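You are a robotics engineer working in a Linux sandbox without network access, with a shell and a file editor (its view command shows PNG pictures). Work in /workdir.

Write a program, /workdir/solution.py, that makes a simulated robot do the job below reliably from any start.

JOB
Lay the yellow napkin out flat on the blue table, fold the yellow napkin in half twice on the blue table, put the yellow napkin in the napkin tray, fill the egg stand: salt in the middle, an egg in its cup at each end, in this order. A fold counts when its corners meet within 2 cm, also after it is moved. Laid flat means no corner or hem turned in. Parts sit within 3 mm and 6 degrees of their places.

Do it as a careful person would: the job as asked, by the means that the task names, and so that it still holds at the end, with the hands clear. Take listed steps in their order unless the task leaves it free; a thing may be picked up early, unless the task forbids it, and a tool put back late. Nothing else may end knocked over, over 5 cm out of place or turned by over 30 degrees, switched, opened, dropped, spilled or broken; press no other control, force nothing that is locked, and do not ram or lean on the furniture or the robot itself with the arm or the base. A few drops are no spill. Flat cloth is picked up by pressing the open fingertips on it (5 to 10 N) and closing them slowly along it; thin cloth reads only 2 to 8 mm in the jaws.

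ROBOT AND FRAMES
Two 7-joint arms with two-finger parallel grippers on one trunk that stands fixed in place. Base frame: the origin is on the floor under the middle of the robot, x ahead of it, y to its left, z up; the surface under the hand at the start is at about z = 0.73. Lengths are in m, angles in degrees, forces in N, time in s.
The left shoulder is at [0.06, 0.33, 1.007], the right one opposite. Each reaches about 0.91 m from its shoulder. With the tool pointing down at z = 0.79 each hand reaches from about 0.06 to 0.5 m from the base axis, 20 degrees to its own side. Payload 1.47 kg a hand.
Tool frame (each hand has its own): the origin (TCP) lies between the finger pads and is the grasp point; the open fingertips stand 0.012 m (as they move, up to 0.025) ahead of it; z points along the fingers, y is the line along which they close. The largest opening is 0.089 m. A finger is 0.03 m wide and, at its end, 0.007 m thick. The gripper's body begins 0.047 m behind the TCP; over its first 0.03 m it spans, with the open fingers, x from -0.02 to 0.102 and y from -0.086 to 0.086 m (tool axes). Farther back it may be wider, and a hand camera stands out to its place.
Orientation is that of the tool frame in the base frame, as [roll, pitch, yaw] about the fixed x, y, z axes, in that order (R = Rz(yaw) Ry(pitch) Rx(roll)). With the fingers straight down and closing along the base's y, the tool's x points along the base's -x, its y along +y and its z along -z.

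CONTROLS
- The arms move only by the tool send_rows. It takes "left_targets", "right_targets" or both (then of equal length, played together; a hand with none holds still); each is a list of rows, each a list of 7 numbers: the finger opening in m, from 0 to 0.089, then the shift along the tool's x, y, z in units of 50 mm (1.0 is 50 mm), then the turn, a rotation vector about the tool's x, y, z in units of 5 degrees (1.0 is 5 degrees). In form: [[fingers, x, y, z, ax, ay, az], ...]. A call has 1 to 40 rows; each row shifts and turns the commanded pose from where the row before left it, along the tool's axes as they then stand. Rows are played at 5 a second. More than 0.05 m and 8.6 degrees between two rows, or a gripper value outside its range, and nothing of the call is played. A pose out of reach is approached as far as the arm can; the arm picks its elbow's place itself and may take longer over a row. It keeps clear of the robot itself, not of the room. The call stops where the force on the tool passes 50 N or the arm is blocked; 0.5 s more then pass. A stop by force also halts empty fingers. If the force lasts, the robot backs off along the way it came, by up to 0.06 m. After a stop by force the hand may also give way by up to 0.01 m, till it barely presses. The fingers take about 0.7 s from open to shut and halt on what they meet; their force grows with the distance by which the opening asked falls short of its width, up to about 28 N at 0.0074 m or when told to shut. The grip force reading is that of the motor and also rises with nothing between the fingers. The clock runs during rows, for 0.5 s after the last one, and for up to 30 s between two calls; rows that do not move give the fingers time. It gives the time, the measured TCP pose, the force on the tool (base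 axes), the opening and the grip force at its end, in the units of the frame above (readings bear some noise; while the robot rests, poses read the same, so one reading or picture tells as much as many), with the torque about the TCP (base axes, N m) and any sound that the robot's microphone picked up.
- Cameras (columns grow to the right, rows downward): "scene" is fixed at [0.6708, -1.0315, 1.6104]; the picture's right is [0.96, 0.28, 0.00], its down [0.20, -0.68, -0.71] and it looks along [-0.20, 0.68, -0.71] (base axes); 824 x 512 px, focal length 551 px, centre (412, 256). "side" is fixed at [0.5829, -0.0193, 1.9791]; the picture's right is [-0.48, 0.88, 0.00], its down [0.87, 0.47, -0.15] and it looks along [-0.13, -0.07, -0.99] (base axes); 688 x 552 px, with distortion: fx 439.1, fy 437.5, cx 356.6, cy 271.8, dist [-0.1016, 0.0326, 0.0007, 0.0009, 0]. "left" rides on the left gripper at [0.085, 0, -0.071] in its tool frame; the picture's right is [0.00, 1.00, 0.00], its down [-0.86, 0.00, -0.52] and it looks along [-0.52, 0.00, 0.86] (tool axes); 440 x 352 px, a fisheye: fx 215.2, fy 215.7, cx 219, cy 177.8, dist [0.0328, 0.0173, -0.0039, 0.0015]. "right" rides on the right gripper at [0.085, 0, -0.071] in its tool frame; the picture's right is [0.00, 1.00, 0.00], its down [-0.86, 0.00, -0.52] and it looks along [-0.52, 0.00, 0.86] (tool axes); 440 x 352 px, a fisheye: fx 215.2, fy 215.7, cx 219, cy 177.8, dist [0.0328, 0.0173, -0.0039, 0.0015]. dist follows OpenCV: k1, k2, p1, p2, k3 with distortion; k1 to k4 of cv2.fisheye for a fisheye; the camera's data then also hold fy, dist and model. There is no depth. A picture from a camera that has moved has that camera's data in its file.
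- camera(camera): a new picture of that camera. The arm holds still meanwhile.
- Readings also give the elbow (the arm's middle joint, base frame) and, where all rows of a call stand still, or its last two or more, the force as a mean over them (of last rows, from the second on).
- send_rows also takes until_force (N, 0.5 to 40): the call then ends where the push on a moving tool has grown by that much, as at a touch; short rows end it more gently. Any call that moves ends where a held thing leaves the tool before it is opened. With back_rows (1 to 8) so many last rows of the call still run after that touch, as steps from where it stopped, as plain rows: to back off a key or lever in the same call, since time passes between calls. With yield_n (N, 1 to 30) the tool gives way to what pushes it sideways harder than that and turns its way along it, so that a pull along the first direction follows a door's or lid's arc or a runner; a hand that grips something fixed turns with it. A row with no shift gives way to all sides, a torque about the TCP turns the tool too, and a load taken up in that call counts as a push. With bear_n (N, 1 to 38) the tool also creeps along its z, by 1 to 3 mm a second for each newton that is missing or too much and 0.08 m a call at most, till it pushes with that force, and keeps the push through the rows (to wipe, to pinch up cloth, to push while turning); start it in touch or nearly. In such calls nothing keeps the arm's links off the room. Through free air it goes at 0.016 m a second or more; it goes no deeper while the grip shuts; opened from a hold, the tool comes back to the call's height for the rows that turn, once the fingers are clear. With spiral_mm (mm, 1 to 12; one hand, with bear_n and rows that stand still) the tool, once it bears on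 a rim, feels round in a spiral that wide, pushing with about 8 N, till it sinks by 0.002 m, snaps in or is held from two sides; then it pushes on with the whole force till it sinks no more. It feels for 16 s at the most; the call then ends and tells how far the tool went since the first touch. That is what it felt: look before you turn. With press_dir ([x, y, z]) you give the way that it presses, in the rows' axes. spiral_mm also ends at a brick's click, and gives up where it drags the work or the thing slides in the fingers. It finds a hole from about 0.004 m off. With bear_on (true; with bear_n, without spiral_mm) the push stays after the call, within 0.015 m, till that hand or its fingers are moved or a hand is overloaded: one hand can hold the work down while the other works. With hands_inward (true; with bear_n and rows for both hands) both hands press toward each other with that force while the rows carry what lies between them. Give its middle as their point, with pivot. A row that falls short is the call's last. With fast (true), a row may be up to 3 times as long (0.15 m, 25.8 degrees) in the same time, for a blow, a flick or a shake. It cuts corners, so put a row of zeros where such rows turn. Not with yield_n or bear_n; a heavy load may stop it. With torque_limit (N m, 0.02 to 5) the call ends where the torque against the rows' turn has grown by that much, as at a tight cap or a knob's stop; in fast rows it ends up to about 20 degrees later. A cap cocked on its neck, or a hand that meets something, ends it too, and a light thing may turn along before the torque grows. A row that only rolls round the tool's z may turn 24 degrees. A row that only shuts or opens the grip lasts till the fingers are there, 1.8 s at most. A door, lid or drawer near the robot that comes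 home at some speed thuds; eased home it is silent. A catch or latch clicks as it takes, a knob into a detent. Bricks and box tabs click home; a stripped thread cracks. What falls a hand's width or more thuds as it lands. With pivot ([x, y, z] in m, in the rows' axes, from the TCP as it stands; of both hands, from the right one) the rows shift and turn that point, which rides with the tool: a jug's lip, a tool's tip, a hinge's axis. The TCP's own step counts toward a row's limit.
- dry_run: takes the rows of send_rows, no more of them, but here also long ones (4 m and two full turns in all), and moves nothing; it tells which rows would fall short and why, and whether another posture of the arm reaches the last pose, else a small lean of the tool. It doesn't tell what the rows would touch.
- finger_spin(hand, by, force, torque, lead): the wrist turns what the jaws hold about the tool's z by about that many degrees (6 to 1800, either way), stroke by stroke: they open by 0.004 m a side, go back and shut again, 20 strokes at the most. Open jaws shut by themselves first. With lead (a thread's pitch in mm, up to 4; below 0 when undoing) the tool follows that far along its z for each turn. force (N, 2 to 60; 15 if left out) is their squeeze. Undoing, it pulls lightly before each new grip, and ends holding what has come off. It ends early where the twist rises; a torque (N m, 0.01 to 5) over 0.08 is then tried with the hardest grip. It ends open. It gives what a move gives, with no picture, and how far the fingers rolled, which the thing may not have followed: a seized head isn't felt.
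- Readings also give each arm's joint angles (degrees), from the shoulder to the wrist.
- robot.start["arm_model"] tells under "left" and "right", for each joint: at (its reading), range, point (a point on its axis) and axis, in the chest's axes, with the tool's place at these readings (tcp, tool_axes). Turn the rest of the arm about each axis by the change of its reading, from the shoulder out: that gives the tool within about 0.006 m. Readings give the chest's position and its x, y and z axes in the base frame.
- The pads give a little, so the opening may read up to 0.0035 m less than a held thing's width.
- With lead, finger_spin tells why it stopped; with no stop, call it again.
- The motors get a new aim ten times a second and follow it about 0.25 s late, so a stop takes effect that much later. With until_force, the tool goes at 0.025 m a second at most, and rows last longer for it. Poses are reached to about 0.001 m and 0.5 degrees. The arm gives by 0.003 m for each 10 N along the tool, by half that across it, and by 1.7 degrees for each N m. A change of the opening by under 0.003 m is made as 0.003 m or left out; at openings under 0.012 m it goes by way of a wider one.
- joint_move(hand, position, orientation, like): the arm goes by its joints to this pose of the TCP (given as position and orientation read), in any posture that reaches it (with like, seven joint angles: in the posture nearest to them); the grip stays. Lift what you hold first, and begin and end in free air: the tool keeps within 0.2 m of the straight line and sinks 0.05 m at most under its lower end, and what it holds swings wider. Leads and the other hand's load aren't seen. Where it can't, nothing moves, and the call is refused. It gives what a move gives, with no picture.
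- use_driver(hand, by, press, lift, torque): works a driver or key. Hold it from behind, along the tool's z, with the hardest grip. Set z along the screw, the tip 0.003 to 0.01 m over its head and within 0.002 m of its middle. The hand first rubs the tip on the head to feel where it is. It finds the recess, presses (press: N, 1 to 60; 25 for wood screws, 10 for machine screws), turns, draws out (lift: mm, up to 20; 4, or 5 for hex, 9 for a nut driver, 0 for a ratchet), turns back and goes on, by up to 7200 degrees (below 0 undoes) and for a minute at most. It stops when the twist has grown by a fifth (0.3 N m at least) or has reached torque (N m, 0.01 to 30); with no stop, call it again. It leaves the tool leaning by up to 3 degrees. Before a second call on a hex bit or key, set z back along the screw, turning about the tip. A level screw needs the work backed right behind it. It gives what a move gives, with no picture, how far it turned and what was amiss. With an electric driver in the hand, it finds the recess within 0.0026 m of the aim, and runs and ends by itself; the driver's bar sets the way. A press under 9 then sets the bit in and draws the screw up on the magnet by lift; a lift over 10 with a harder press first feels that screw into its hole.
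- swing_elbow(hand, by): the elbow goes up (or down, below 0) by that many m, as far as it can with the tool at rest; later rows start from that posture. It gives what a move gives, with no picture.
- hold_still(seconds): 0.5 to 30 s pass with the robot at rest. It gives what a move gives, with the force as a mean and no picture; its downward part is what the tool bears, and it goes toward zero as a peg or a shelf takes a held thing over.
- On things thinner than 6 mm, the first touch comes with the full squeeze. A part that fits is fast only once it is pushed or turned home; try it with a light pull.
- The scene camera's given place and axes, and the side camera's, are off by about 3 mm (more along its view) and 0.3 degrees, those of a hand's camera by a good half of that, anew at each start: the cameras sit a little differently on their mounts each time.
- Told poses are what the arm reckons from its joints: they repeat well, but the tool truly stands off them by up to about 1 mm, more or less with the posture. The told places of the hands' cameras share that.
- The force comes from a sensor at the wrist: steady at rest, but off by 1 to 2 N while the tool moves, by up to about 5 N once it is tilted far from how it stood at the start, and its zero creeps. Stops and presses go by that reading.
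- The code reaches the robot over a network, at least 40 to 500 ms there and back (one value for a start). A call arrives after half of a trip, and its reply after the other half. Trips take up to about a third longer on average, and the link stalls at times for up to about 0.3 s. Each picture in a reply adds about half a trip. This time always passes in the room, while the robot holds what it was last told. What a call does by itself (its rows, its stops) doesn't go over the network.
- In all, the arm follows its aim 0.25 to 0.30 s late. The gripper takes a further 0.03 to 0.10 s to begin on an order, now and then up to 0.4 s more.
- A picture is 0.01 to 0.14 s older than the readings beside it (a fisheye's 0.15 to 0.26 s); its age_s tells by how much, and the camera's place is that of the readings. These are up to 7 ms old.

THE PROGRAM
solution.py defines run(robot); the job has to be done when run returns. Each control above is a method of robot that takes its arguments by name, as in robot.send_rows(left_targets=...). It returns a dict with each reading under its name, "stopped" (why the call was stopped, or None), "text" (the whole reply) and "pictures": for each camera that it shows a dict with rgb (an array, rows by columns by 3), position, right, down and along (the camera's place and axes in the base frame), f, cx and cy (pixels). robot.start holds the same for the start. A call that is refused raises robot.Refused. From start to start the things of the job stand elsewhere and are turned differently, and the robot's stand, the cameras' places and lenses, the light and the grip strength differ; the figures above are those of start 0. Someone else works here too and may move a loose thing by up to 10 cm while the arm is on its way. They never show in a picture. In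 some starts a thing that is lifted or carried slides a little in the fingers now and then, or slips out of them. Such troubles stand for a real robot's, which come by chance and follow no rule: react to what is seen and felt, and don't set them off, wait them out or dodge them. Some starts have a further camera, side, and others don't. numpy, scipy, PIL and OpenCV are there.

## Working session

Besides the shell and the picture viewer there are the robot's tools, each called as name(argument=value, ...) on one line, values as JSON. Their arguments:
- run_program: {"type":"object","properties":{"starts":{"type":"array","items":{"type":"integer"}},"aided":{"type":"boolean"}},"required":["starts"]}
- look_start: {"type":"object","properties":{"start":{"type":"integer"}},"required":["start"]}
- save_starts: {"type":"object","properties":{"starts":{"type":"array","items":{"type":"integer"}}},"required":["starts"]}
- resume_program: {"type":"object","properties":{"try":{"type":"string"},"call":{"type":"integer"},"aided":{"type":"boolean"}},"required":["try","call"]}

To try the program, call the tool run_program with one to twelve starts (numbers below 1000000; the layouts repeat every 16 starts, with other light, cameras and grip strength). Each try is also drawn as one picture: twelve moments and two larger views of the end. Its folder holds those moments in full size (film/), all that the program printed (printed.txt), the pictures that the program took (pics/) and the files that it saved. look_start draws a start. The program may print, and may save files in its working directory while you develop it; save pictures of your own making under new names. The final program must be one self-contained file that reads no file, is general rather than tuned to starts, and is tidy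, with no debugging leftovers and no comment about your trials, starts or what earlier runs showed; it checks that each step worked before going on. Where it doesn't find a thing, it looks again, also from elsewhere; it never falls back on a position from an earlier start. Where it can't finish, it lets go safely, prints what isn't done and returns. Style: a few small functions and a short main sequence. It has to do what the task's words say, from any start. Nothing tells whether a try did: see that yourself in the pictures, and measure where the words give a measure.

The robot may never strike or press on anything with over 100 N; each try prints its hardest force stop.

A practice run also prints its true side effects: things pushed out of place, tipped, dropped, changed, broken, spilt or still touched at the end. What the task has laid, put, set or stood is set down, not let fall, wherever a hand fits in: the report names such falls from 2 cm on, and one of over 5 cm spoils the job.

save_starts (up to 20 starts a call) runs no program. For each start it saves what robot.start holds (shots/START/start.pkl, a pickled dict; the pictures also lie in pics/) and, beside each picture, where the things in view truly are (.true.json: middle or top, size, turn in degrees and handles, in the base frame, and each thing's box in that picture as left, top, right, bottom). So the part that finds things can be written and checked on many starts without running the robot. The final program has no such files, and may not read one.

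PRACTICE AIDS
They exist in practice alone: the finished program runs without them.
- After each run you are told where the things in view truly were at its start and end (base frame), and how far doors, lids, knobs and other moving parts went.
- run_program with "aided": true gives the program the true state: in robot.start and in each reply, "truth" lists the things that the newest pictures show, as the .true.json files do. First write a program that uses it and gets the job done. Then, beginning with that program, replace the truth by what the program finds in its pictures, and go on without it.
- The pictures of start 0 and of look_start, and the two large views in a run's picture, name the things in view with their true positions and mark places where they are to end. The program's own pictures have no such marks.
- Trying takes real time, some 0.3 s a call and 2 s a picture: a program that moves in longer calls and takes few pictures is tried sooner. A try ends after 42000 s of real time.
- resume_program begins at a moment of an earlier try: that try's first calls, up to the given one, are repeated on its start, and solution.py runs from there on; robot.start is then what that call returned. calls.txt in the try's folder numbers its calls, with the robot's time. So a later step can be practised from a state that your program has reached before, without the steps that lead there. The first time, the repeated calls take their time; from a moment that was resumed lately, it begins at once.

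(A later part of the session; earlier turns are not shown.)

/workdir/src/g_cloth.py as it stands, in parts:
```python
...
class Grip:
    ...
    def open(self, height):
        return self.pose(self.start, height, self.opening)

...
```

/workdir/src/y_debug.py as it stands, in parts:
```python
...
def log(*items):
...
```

View /workdir/v/m.jpg

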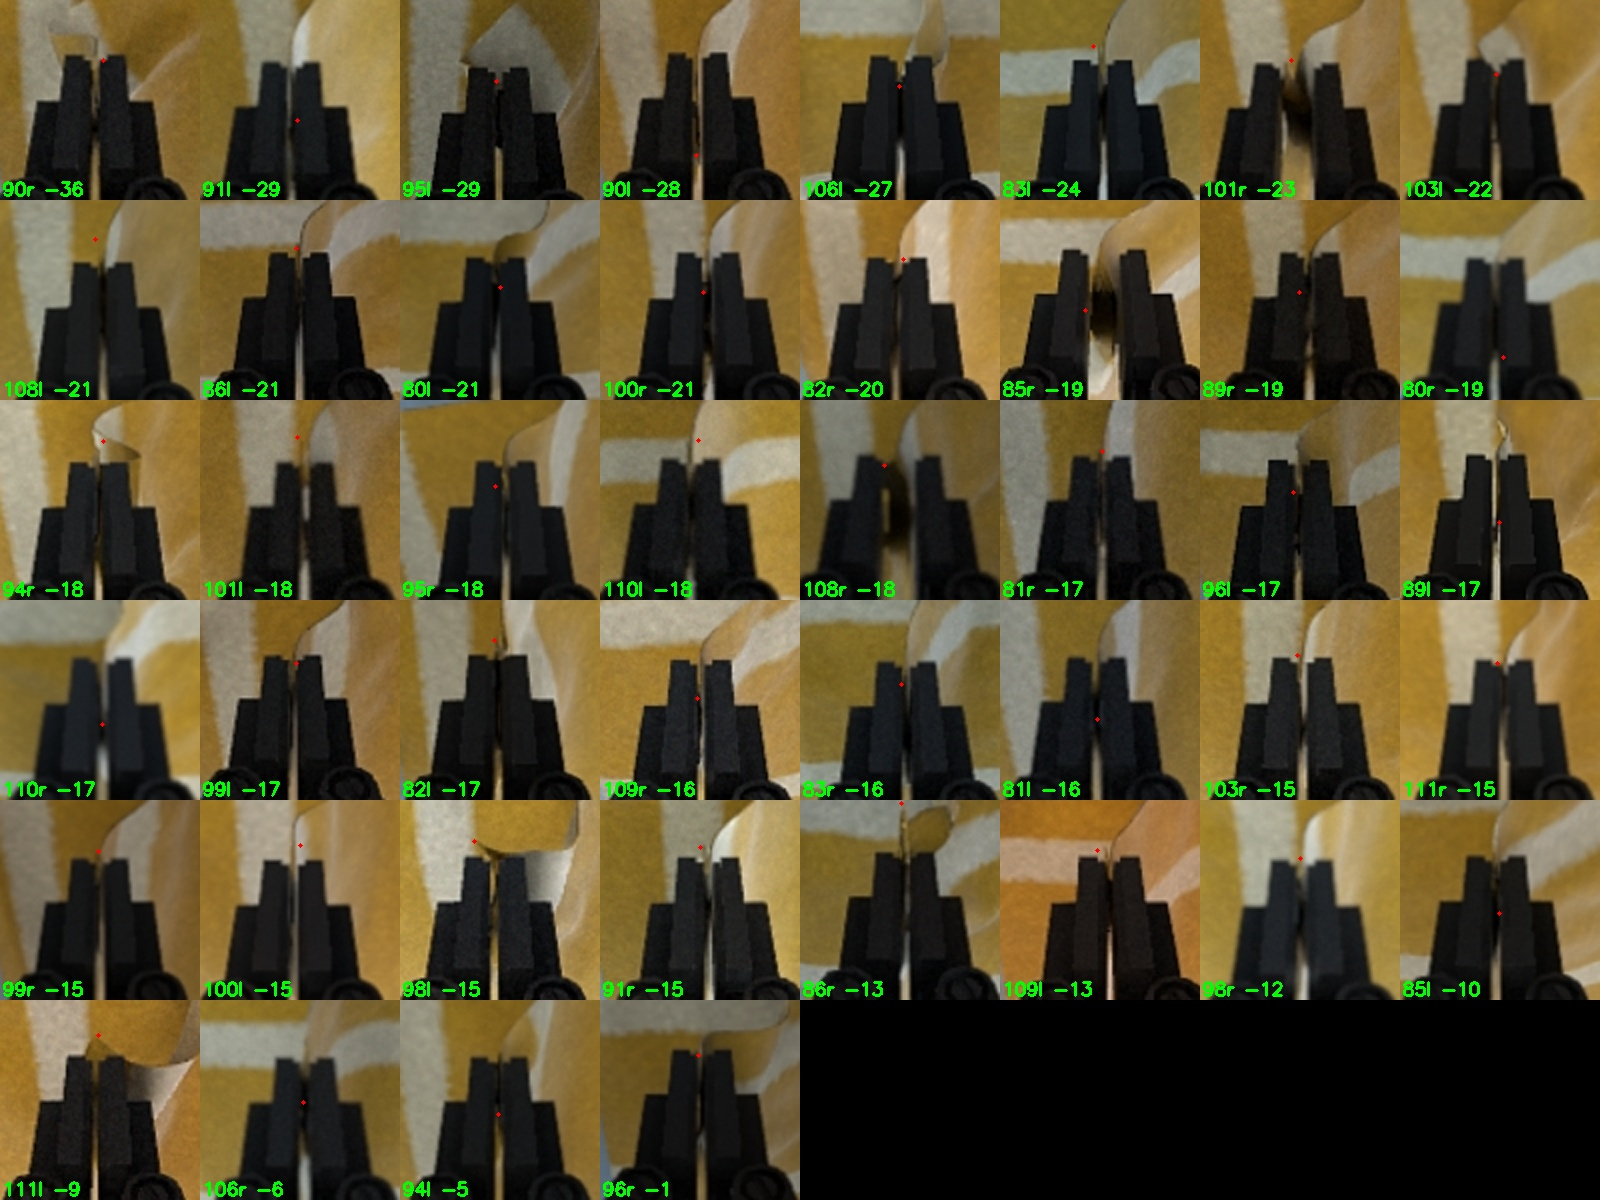

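```bash
cd /workdir && cat > dev/history.py <<'E'
"""which corners were pinched in lay-flat, and how high they stand before fold 1"""
import sys,re,ast,numpy as np
def own(l): return np.array(ast.literal_eval(re.search(r'own=(\[\[.*?\]\])',l).group(1)))
for d in sys.argv[1:]:
    L=open(d+'/log.txt').read().split('\n')
    b=next((i for i,l in enumerate(L) if 'TRUTH before' in l),None)
    if b is None: continue
    hist=[[] for _ in range(4)]; C=None; n=0; seq=''
    for l in L[:b]:
        if ' view ' in l and 'own=' in l: C=own(l); area=float(l.split()[3])
        if ' BAR ' in l: kind='T' if 'toward' in l else 'W' if 'whole' in l else 's'
        if ' pinch ' in l and C is not None:
            n+=1; seq+=' %s%02d'%(kind,area*100)
            for m in re.finditer(r"\('([lr])', (\[.*?\])",l):
                xy=np.array(ast.literal_eval(m.group(2))); e=np.linalg.norm(C[:,:2]-xy,axis=1); k=e.argmin()
                if e[k]<0.05: hist[k].append('%d%s'%(n,kind))
    B=own(L[b]); near=np.argsort(B[:,0])[:2]; far=[k for k in range(4) if k not in near]
    order=sorted(near,key=lambda k:-B[k,1])+sorted(far,key=lambda k:-B[k,1])
    print('%-8s'%(d[5:8]+'_'+d.split('start')[1]),' | '.join('%s z%2d %-9s'%(t,B[k,2]*1000-730,''.join(hist[k])) for t,k in zip(('nL','nR','fL','fR'),order)),seq)
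E
python3 dev/history.py runs/040_* runs/048_* runs/052_*
```

```text
040_64   nL z 1 2s        | nR z 4 2s        | fL z 8 1s3s4W5W  | fR z 2 3s4W5W     s19 s41 s92 W102 W101
040_65   nL z 1           | nR z 9 1s        | fL z 3 1s3T4W5W6W | fR z11 2s3T4W5W6W  s22 s49 T86 W100 W102 W103
040_66   nL z 1 3T        | nR z 1 1s3T      | fL z 9 1s2s4W5W6W | fR z14 2s4W5W6W   s19 s48 T96 W101 W101 W101
040_67   nL z 4 2T        | nR z13 2T        | fL z 1 3W        | fR z 1 1s3W       s23 T66 W95
040_68   nL z 1 1s2s      | nR z 1 2s        | fL z 3 3s4s      | fR z 8 3s4s       s20 s65 s82 s82
040_69   nL z13 1s3T      | nR z12 2s3T      | fL z 1           | fR z 1 1s         s21 s53 T83
040_70   nL z 1 1s        | nR z 1           | fL z 1 2s        | fR z 1 1s3s       s20 s44 s47
040_73   nL z 1 2s4T      | nR z12 1s4T      | fL z22 2s3s      | fR z12 1s3s       s22 s56 s86 T101
040_74   nL z 1 1s3T4s    | nR z 1 3T4s      | fL z 1 1s2s5s    | fR z13 2s5s       s19 s46 T95 s94 s84
040_75   nL z 1 1s3T      | nR z 1 2s3T      | fL z 1 4W        | fR z10 1s2s4W     s21 s54 T86 W101
040_78   nL z 1 3s4T      | nR z11 2s4T5W    | fL z 6 1s6s      | fR z 4 1s2s5W6s   s25 s36 s72 T88 W40 s82
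040_79   nL z 2 1s2T      | nR z 1 2T        | fL z14 3W4W      | fR z17 1s3W4W     s16 T51 W98 W98
048_80   nL z 6           | nR z17 1s3s      | fL z13 2s4T5W6W  | fR z 1 2s3s4T5W6W  s19 s30 s80 T101 W101 W103
048_81   nL z 8 1s2s4W    | nR z 1 2s4W      | fL z10 3T5s      | fR z14 1s3T5s     s22 s69 T97 W100 s100
048_82   nL z 1 1s2s5W    | nR z 1 2s        | fL z 2 3T4W5W    | fR z16 1s3T4W     s19 s60 T98 W97 W102
048_83   nL z 1           | nR z 1 2s        | fL z13 1s3T4W    | fR z 6 3T4W       s23 s58 T101 W100
048_85   nL z16 4W        | nR z 8 1s2T      | fL z 1 1s3W4W    | fR z 1 2T3W       s21 T56 W83 W100
048_86   nL z 0 1s2s4T    | nR z16 3s4T      | fL z 1           | fR z 2 1s2s       s19 s18 s45 T78
048_89   nL z 4 1s        | nR z 1           | fL z 1 3W        | fR z 1 2s3W       s21 s44 W65
048_90   nL z14 1s3W      | nR z 4 2s3W      | fL z12 1s4T5W    | fR z 1 4T5W       s19 s57 W66 T101 W102
048_91   nL z 2 4T        | nR z 1 1s2s4T    | fL z 1 1s3W      | fR z21 2s3W       s21 s58 W91 T100
048_94   nL z 7 1s3s4s    | nR z 1 2s3s      | fL z 6 1s4s5W    | fR z12 2s5W       s24 s37 s79 s78 W91
048_95   nL z 2 2s3T4W5W  | nR z11 1s4W5W    | fL z 7 1s3T6s    | fR z 1 6s         s17 s51 T88 W101 W104 s102
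052_100  nL z 1 3T        | nR z 1 3T        | fL z 6 1s2s      | fR z 6 2s         s19 s67 T97
052_101  nL z 1           | nR z 2 1s3T      | fL z 1 1s4s      | fR z 9 2s3T4s     s21 s55 T96 s97
052_103  nL z 8 3T5T      | nR z 1 1s3T5T    | fL z 3 1s4W      | fR z 3 2s4W       s20 s62 T99 W102 T102
052_106  nL z 5 1s        | nR z13 1s        | fL z 3 3T4W5W6s7W8W9W | fR z12 2s3T4W5W6s7W8W9W  s18 s47 T95 W97 W100 s99 W102 W100 W102
052_108  nL z 1 1s3T      | nR z 1 3T        | fL z20 1s        | fR z11 2s         s21 s56 T99
052_109  nL z 1 2s        | nR z 1 1s3s      | fL z10 1s2s4W    | fR z13 3s4W       s19 s49 s81 W82
052_110  nL z 1 2s        | nR z10 4W        | fL z10 1s3T5s    | fR z 6 1s3T4W5s   s25 s56 T98 W103 s98
052_111  nL z 3           | nR z 1 1s2s      | fL z12 1s3W      | fR z 1 2s3W       s16 s39 W78
052_96   nL z 1 1s        | nR z 1 1s        | fL z 1 2s3W4W5W6W | fR z12 2s3W4W5W6W  s19 s47 W100 W100 W101 W101
052_98   nL z 1           | nR z 1 1s        | fL z 1 1s        | fR z 1 2s         s19 s62
052_99   nL z 2 2s        | nR z 1 1s        | fL z18 2s4s5W    | fR z 9 3s4s5W     s22 s58 s65 s76 W101
```

```bash
cd /workdir && for d in runs/048_* runs/052_*; do echo "$(basename $d) $(grep -h 'TRUTH released' $d/log.txt | sed -n 2p | awk '{print $5}') $(grep -h HALF $d/log.txt | head -1| cut -c8-90) $(grep -h QUARTER $d/log.txt | head -1| cut -c8-100)"; done; for s in 052_start106 048_start94 052_start110 052_start96 048_start80 048_start81 048_start95; do echo $s; awk '/TRUTH before/{exit} / view /' runs/$s/log.txt | cut -c1-75; done
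```

```text
048_start80 19 HALF 0.006 [0.3348, 0.1639, 0.3392, 0.1679] [0.0014, 0.0041, 0.0023, 0.0022] QUARTER 0.004 [0.1702, 0.1721, 0.1722, 0.1687] [0.0022, 0.0025, 0.0025, 0.0014]
048_start81 32 HALF 0.006 [0.3336, 0.1639, 0.3382, 0.1609] [0.0001, 0.0058, 0.002, 0.0032] QUARTER 0.019 [0.1677, 0.1704, 0.1769, 0.1816] [0.0032, 0.0054, 0.0005, 0.0187]
048_start82 19 HALF 0.009 [0.1582, 0.338, 0.165, 0.3422] [0.0064, 0.0009, 0.0019, 0.0054] QUARTER 0.005 [0.1697, 0.1711, 0.168, 0.167] [0.0013, 0.005, 0.003, 0.0008]
048_start83 28 HALF 0.008 [0.3411, 0.1669, 0.341, 0.1671] [0.0022, 0.0015, 0.0031, 0.0024] QUARTER 0.006 [0.1738, 0.1687, 0.169, 0.1652] [0.0008, 0.006, 0.0034, 0.0021]
048_start84   
048_start85  HALF 0.030 [0.3262, 0.1642, 0.363, 0.172] [0.0035, 0.0046, 0.0038, 0.0239] QUARTER 0.195 [0.3262, 0.1642, 0.363, 0.172] [0.0035, 0.0046, 0.0038, 0.0239]
048_start86 31 HALF 0.008 [0.3307, 0.1545, 0.3323, 0.16] [0.0022, 0.0043, 0.0007, 0.0035] QUARTER 0.021 [0.1643, 0.1691, 0.1774, 0.1889] [0.0037, 0.0039, 0.0023, 0.0169]
048_start89 18 HALF 0.007 [0.328, 0.1585, 0.3393, 0.1559] [0.0035, 0.0003, 0.0065, 0.005] QUARTER 0.012 [0.171, 0.1551, 0.1713, 0.1797] [0.0061, 0.0019, 0.0009, 0.0041]
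048_start90  HALF 0.007 [0.3327, 0.1602, 0.34, 0.1702] [0.0023, 0.0055, 0.0029, 0.0028] QUARTER 0.117 [0.1694, 0.2845, 0.1644, 0.2776] [0.003, 0.0039, 0.0017, 0.0066]
048_start91 15 HALF 0.010 [0.3371, 0.1508, 0.3412, 0.1626] [0.001, 0.0019, 0.0042, 0.0028] QUARTER 0.009 [0.1707, 0.1714, 0.1701, 0.1693] [0.0021, 0.0028, 0.0094, 0.0]
048_start94  HALF 0.011 [0.1634, 0.344, 0.1679, 0.3395] [0.0066, 0.0039, 0.0029, 0.0035] QUARTER 0.123 [0.2788, 0.1649, 0.2912, 0.1704] [0.0005, 0.0014, 0.0004, 0.0097]
048_start95 26 HALF 0.010 [0.1689, 0.3426, 0.1611, 0.3394] [0.0013, 0.0049, 0.0057, 0.0046] QUARTER 0.017 [0.1705, 0.1688, 0.1767, 0.1846] [0.0029, 0.0052, 0.0012, 0.0094]
052_start100 24 HALF 0.010 [0.1551, 0.3435, 0.1534, 0.3318] [0.0048, 0.0033, 0.0046, 0.0024] QUARTER 0.020 [0.1747, 0.1684, 0.1708, 0.1844] [0.0198, 0.0088, 0.0004, 0.0068]
052_start101 24 HALF 0.010 [0.1515, 0.3408, 0.1599, 0.3367] [0.0008, 0.0061, 0.007, 0.0003] QUARTER 0.016 [0.1715, 0.1683, 0.1736, 0.1819] [0.0156, 0.0113, 0.0011, 0.0027]
052_start103 25 HALF 0.011 [0.3332, 0.1527, 0.3443, 0.1563] [0.0024, 0.0005, 0.0044, 0.0049] QUARTER 0.023 [0.18, 0.1686, 0.1698, 0.1818] [0.0233, 0.0104, 0.0021, 0.0033]
052_start104   
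052_start106  HALF 0.009 [0.1646, 0.3422, 0.158, 0.3382] [0.0003, 0.0029, 0.0037, 0.0072] QUARTER 0.303 [0.168, 0.4713, 0.291, 0.2492] [0.003, 0.0027, 0.1536, 0.0]
052_start108 22 HALF 0.012 [0.3336, 0.1541, 0.3446, 0.1566] [0.0027, 0.0028, 0.0055, 0.0066] QUARTER 0.016 [0.1732, 0.1733, 0.1731, 0.1832] [0.0158, 0.0133, 0.0009, 0.0033]
052_start109 14 HALF 0.009 [0.1645, 0.3422, 0.1643, 0.3356] [0.0043, 0.0034, 0.0042, 0.0041] QUARTER 0.015 [0.1545, 0.1681, 0.1664, 0.1828] [0.0126, 0.001, 0.0027, 0.0058]
052_start110 21 HALF 0.011 [0.3374, 0.1637, 0.3439, 0.1683] [0.0052, 0.0031, 0.0035, 0.0041] QUARTER 0.011 [0.1531, 0.1767, 0.1685, 0.1794] [0.0112, 0.0008, 0.006, 0.0033]
052_start111 18 HALF 0.011 [0.1594, 0.3438, 0.1603, 0.3308] [0.0003, 0.0041, 0.0055, 0.0056] QUARTER 0.014 [0.1705, 0.169, 0.1705, 0.1808] [0.0143, 0.0104, 0.0019, 0.0033]
052_start96 29 HALF 0.005 [0.3341, 0.1624, 0.3376, 0.1672] [0.0005, 0.0003, 0.0039, 0.0037] QUARTER 0.015 [0.1615, 0.1657, 0.1621, 0.1828] [0.0086, 0.0011, 0.0008, 0.003]
052_start98 24 HALF 0.013 [0.3338, 0.1512, 0.346, 0.1635] [0.0046, 0.0009, 0.0053, 0.0057] QUARTER 0.017 [0.1647, 0.1669, 0.1776, 0.185] [0.0058, 0.0114, 0.0032, 0.0061]
052_start99 17 HALF 0.006 [0.1654, 0.3387, 0.162, 0.3344] [0.0003, 0.0043, 0.0037, 0.0026] QUARTER 0.008 [0.1649, 0.1679, 0.1709, 0.1714] [0.0077, 0.0029, 0.0009, 0.0002]
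052_start106
  24.8 view 1 0.190 [0.115, 0.135, 0.156, 0.283] [10.0, 26.0, 5.0, 50.0] ow
  40.4 view 2 0.189 [0.114, 0.136, 0.151, 0.277] [9.0, 25.0, 4.0, 45.0] own
  72.2 view 3 0.470 [0.312, 0.115, 0.23, 0.348] [36.0, 11.0, 5.0, 24.0] own
 104.5 view 4 0.955 [0.346, 0.321, 0.307, 0.332] [5.0, 11.0, 50.0, 4.0] own
 134.0 view 5 0.971 [0.331, 0.327, 0.333, 0.318] [1.0, 5.0, 22.0, 5.0] own=
 165.3 view 6 1.009 [0.33, 0.337, 0.325, 0.334] [22.0, 1.0, 2.0, 1.0] own=[
 185.4 view 7 0.990 [0.329, 0.337, 0.315, 0.337] [24.0, 4.0, 1.0, 0.0] own=
 214.8 view 8 1.023 [0.337, 0.336, 0.327, 0.337] [22.0, 1.0, 2.0, 2.0] own=
 235.5 view 9 1.007 [0.331, 0.336, 0.324, 0.338] [22.0, 6.0, 1.0, 2.0] own=
 264.1 view 10 1.022 [0.335, 0.337, 0.328, 0.339] [22.0, 1.0, 7.0, 3.0] own
 291.8 view 11 1.030 [0.334, 0.336, 0.334, 0.337] [21.0, 2.0, 3.0, 4.0] own
 306.2 view 12 1.026 [0.333, 0.338, 0.333, 0.335] [22.0, 0.0, 6.0, 3.0] own
048_start94
  53.1 view 2 0.247 [0.13, 0.164, 0.292, 0.142] [7.0, 2.0, 52.0, 17.0] own=
  70.0 view 3 0.247 [0.13, 0.165, 0.293, 0.141] [7.0, 3.0, 54.0, 17.0] own=
 106.8 view 4 0.371 [0.283, 0.193, 0.138, 0.251] [13.0, 63.0, 4.0, 2.0] own
 138.1 view 5 0.793 [0.269, 0.337, 0.245, 0.334] [5.0, 5.0, 7.0, 4.0] own=[
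 160.1 view 6 0.785 [0.259, 0.335, 0.255, 0.332] [7.0, 4.0, 8.0, 5.0] own=[
 189.8 view 7 0.914 [0.264, 0.337, 0.333, 0.34] [3.0, 1.0, 22.0, 12.0] own=
 220.3 view 8 1.007 [0.344, 0.34, 0.32, 0.323] [13.0, 6.0, 7.0, 4.0] own=[[
 235.2 view 9 1.013 [0.341, 0.337, 0.327, 0.326] [11.0, 6.0, 6.0, 6.0] own=
052_start110
  53.4 view 2 0.253 [0.131, 0.165, 0.294, 0.146] [7.0, 2.0, 52.0, 20.0] own
  69.4 view 3 0.253 [0.131, 0.165, 0.293, 0.145] [7.0, 3.0, 53.0, 19.0] own
 105.0 view 4 0.562 [0.43, 0.259, 0.179, 0.31] [27.0, 97.0, 0.0, 12.0] own=
 136.3 view 5 0.983 [0.335, 0.325, 0.324, 0.344] [7.0, 5.0, 55.0, 3.0] own=
 163.8 view 6 1.035 [0.332, 0.335, 0.342, 0.337] [2.0, 6.0, 1.0, 13.0] own=
 186.8 view 7 0.985 [0.335, 0.311, 0.342, 0.323] [6.0, 6.0, 2.0, 13.0] own=
 217.8 view 8 1.034 [0.336, 0.332, 0.339, 0.338] [12.0, 1.0, 6.0, 3.0] own=
052_start96
  71.2 view 3 0.190 [0.145, 0.116, 0.21, 0.124] [16.0, 8.0, 25.0, 6.0] own=
  86.3 view 4 0.190 [0.137, 0.125, 0.222, 0.125] [17.0, 2.0, 34.0, 5.0] own
 123.0 view 5 0.472 [0.261, 0.193, 0.28, 0.302] [65.0, 0.0, 66.0, 17.0] own
 154.2 view 6 1.000 [0.333, 0.33, 0.328, 0.331] [16.0, 6.0, 5.0, 5.0] own=[
 184.3 view 7 1.005 [0.334, 0.328, 0.331, 0.333] [7.0, 2.0, 5.0, 15.0] own=
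 213.2 view 8 1.010 [0.336, 0.328, 0.333, 0.333] [6.0, 2.0, 6.0, 14.0] own=
 243.9 view 9 1.015 [0.337, 0.331, 0.333, 0.333] [6.0, 2.0, 7.0, 13.0] own=
 274.6 view 10 1.011 [0.337, 0.328, 0.332, 0.334] [6.0, 2.0, 7.0, 14.0] own
 289.7 view 11 1.007 [0.332, 0.33, 0.332, 0.335] [7.0, 1.0, 8.0, 14.0] own=
048_start80
  86.2 view 3 0.192 [0.138, 0.127, 0.225, 0.125] [16.0, 2.0, 36.0, 7.0] own
 103.5 view 4 0.192 [0.136, 0.127, 0.225, 0.125] [15.0, 2.0, 36.0, 7.0] own
 142.2 view 5 0.309 [0.279, 0.248, 0.213, 0.238] [16.0, 117.0, 1.0, 39.0] o
 175.7 view 6 0.808 [0.333, 0.267, 0.336, 0.26] [3.0, 3.0, 4.0, 13.0] own=[
 208.0 view 7 1.018 [0.328, 0.336, 0.338, 0.333] [9.0, 6.0, 18.0, 2.0] own=
 240.4 view 8 1.013 [0.336, 0.337, 0.332, 0.326] [0.0, 2.0, 21.0, 3.0] own=
 270.4 view 9 1.030 [0.333, 0.333, 0.336, 0.338] [16.0, 1.0, 1.0, 2.0] own=
 304.4 view 10 1.022 [0.337, 0.33, 0.332, 0.339] [2.0, 15.0, 3.0, 1.0] own=
 322.1 view 11 1.024 [0.337, 0.328, 0.335, 0.339] [2.0, 16.0, 4.0, 2.0] own
048_start81
  48.8 view 2 0.222 [0.213, 0.152, 0.204, 0.17] [15.0, 33.0, 2.0, 58.0] own
  65.5 view 3 0.223 [0.209, 0.152, 0.204, 0.172] [16.0, 32.0, 2.0, 58.0] ow
 103.2 view 4 0.699 [0.343, 0.227, 0.266, 0.405] [18.0, 43.0, 1.0, 79.0] ow
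 134.5 view 5 0.972 [0.321, 0.321, 0.336, 0.334] [7.0, 1.0, 43.0, 2.0] own=
 162.9 view 6 1.004 [0.33, 0.333, 0.328, 0.331] [11.0, 2.0, 1.0, 10.0] own=
 190.2 view 7 1.005 [0.336, 0.331, 0.324, 0.332] [9.0, 11.0, 4.0, 6.0] own=
 221.6 view 8 1.010 [0.335, 0.328, 0.334, 0.33] [7.0, 5.0, 7.0, 1.0] own=[[
048_start95
  74.6 view 3 0.170 [0.377, 0.478, 0.106, 0.046] [10.0, 263.0, 6.0, 2.0] ow
  89.9 view 4 0.170 [0.372, 0.473, 0.11, 0.042] [9.0, 256.0, 5.0, 2.0] own=
 124.1 view 5 0.510 [0.323, 0.19, 0.224, 0.376] [25.0, 44.0, 4.0, 60.0] own
 156.2 view 6 0.884 [0.336, 0.267, 0.335, 0.308] [4.0, 4.0, 13.0, 1.0] own=
 188.4 view 7 1.014 [0.334, 0.33, 0.333, 0.338] [7.0, 7.0, 1.0, 14.0] own=[
 221.9 view 8 1.041 [0.338, 0.336, 0.339, 0.335] [1.0, 6.0, 3.0, 13.0] own=
 243.0 view 9 1.026 [0.327, 0.336, 0.339, 0.339] [1.0, 7.0, 6.0, 13.0] own=
 272.7 view 10 1.036 [0.34, 0.329, 0.334, 0.342] [4.0, 7.0, 1.0, 2.0] own=[
```

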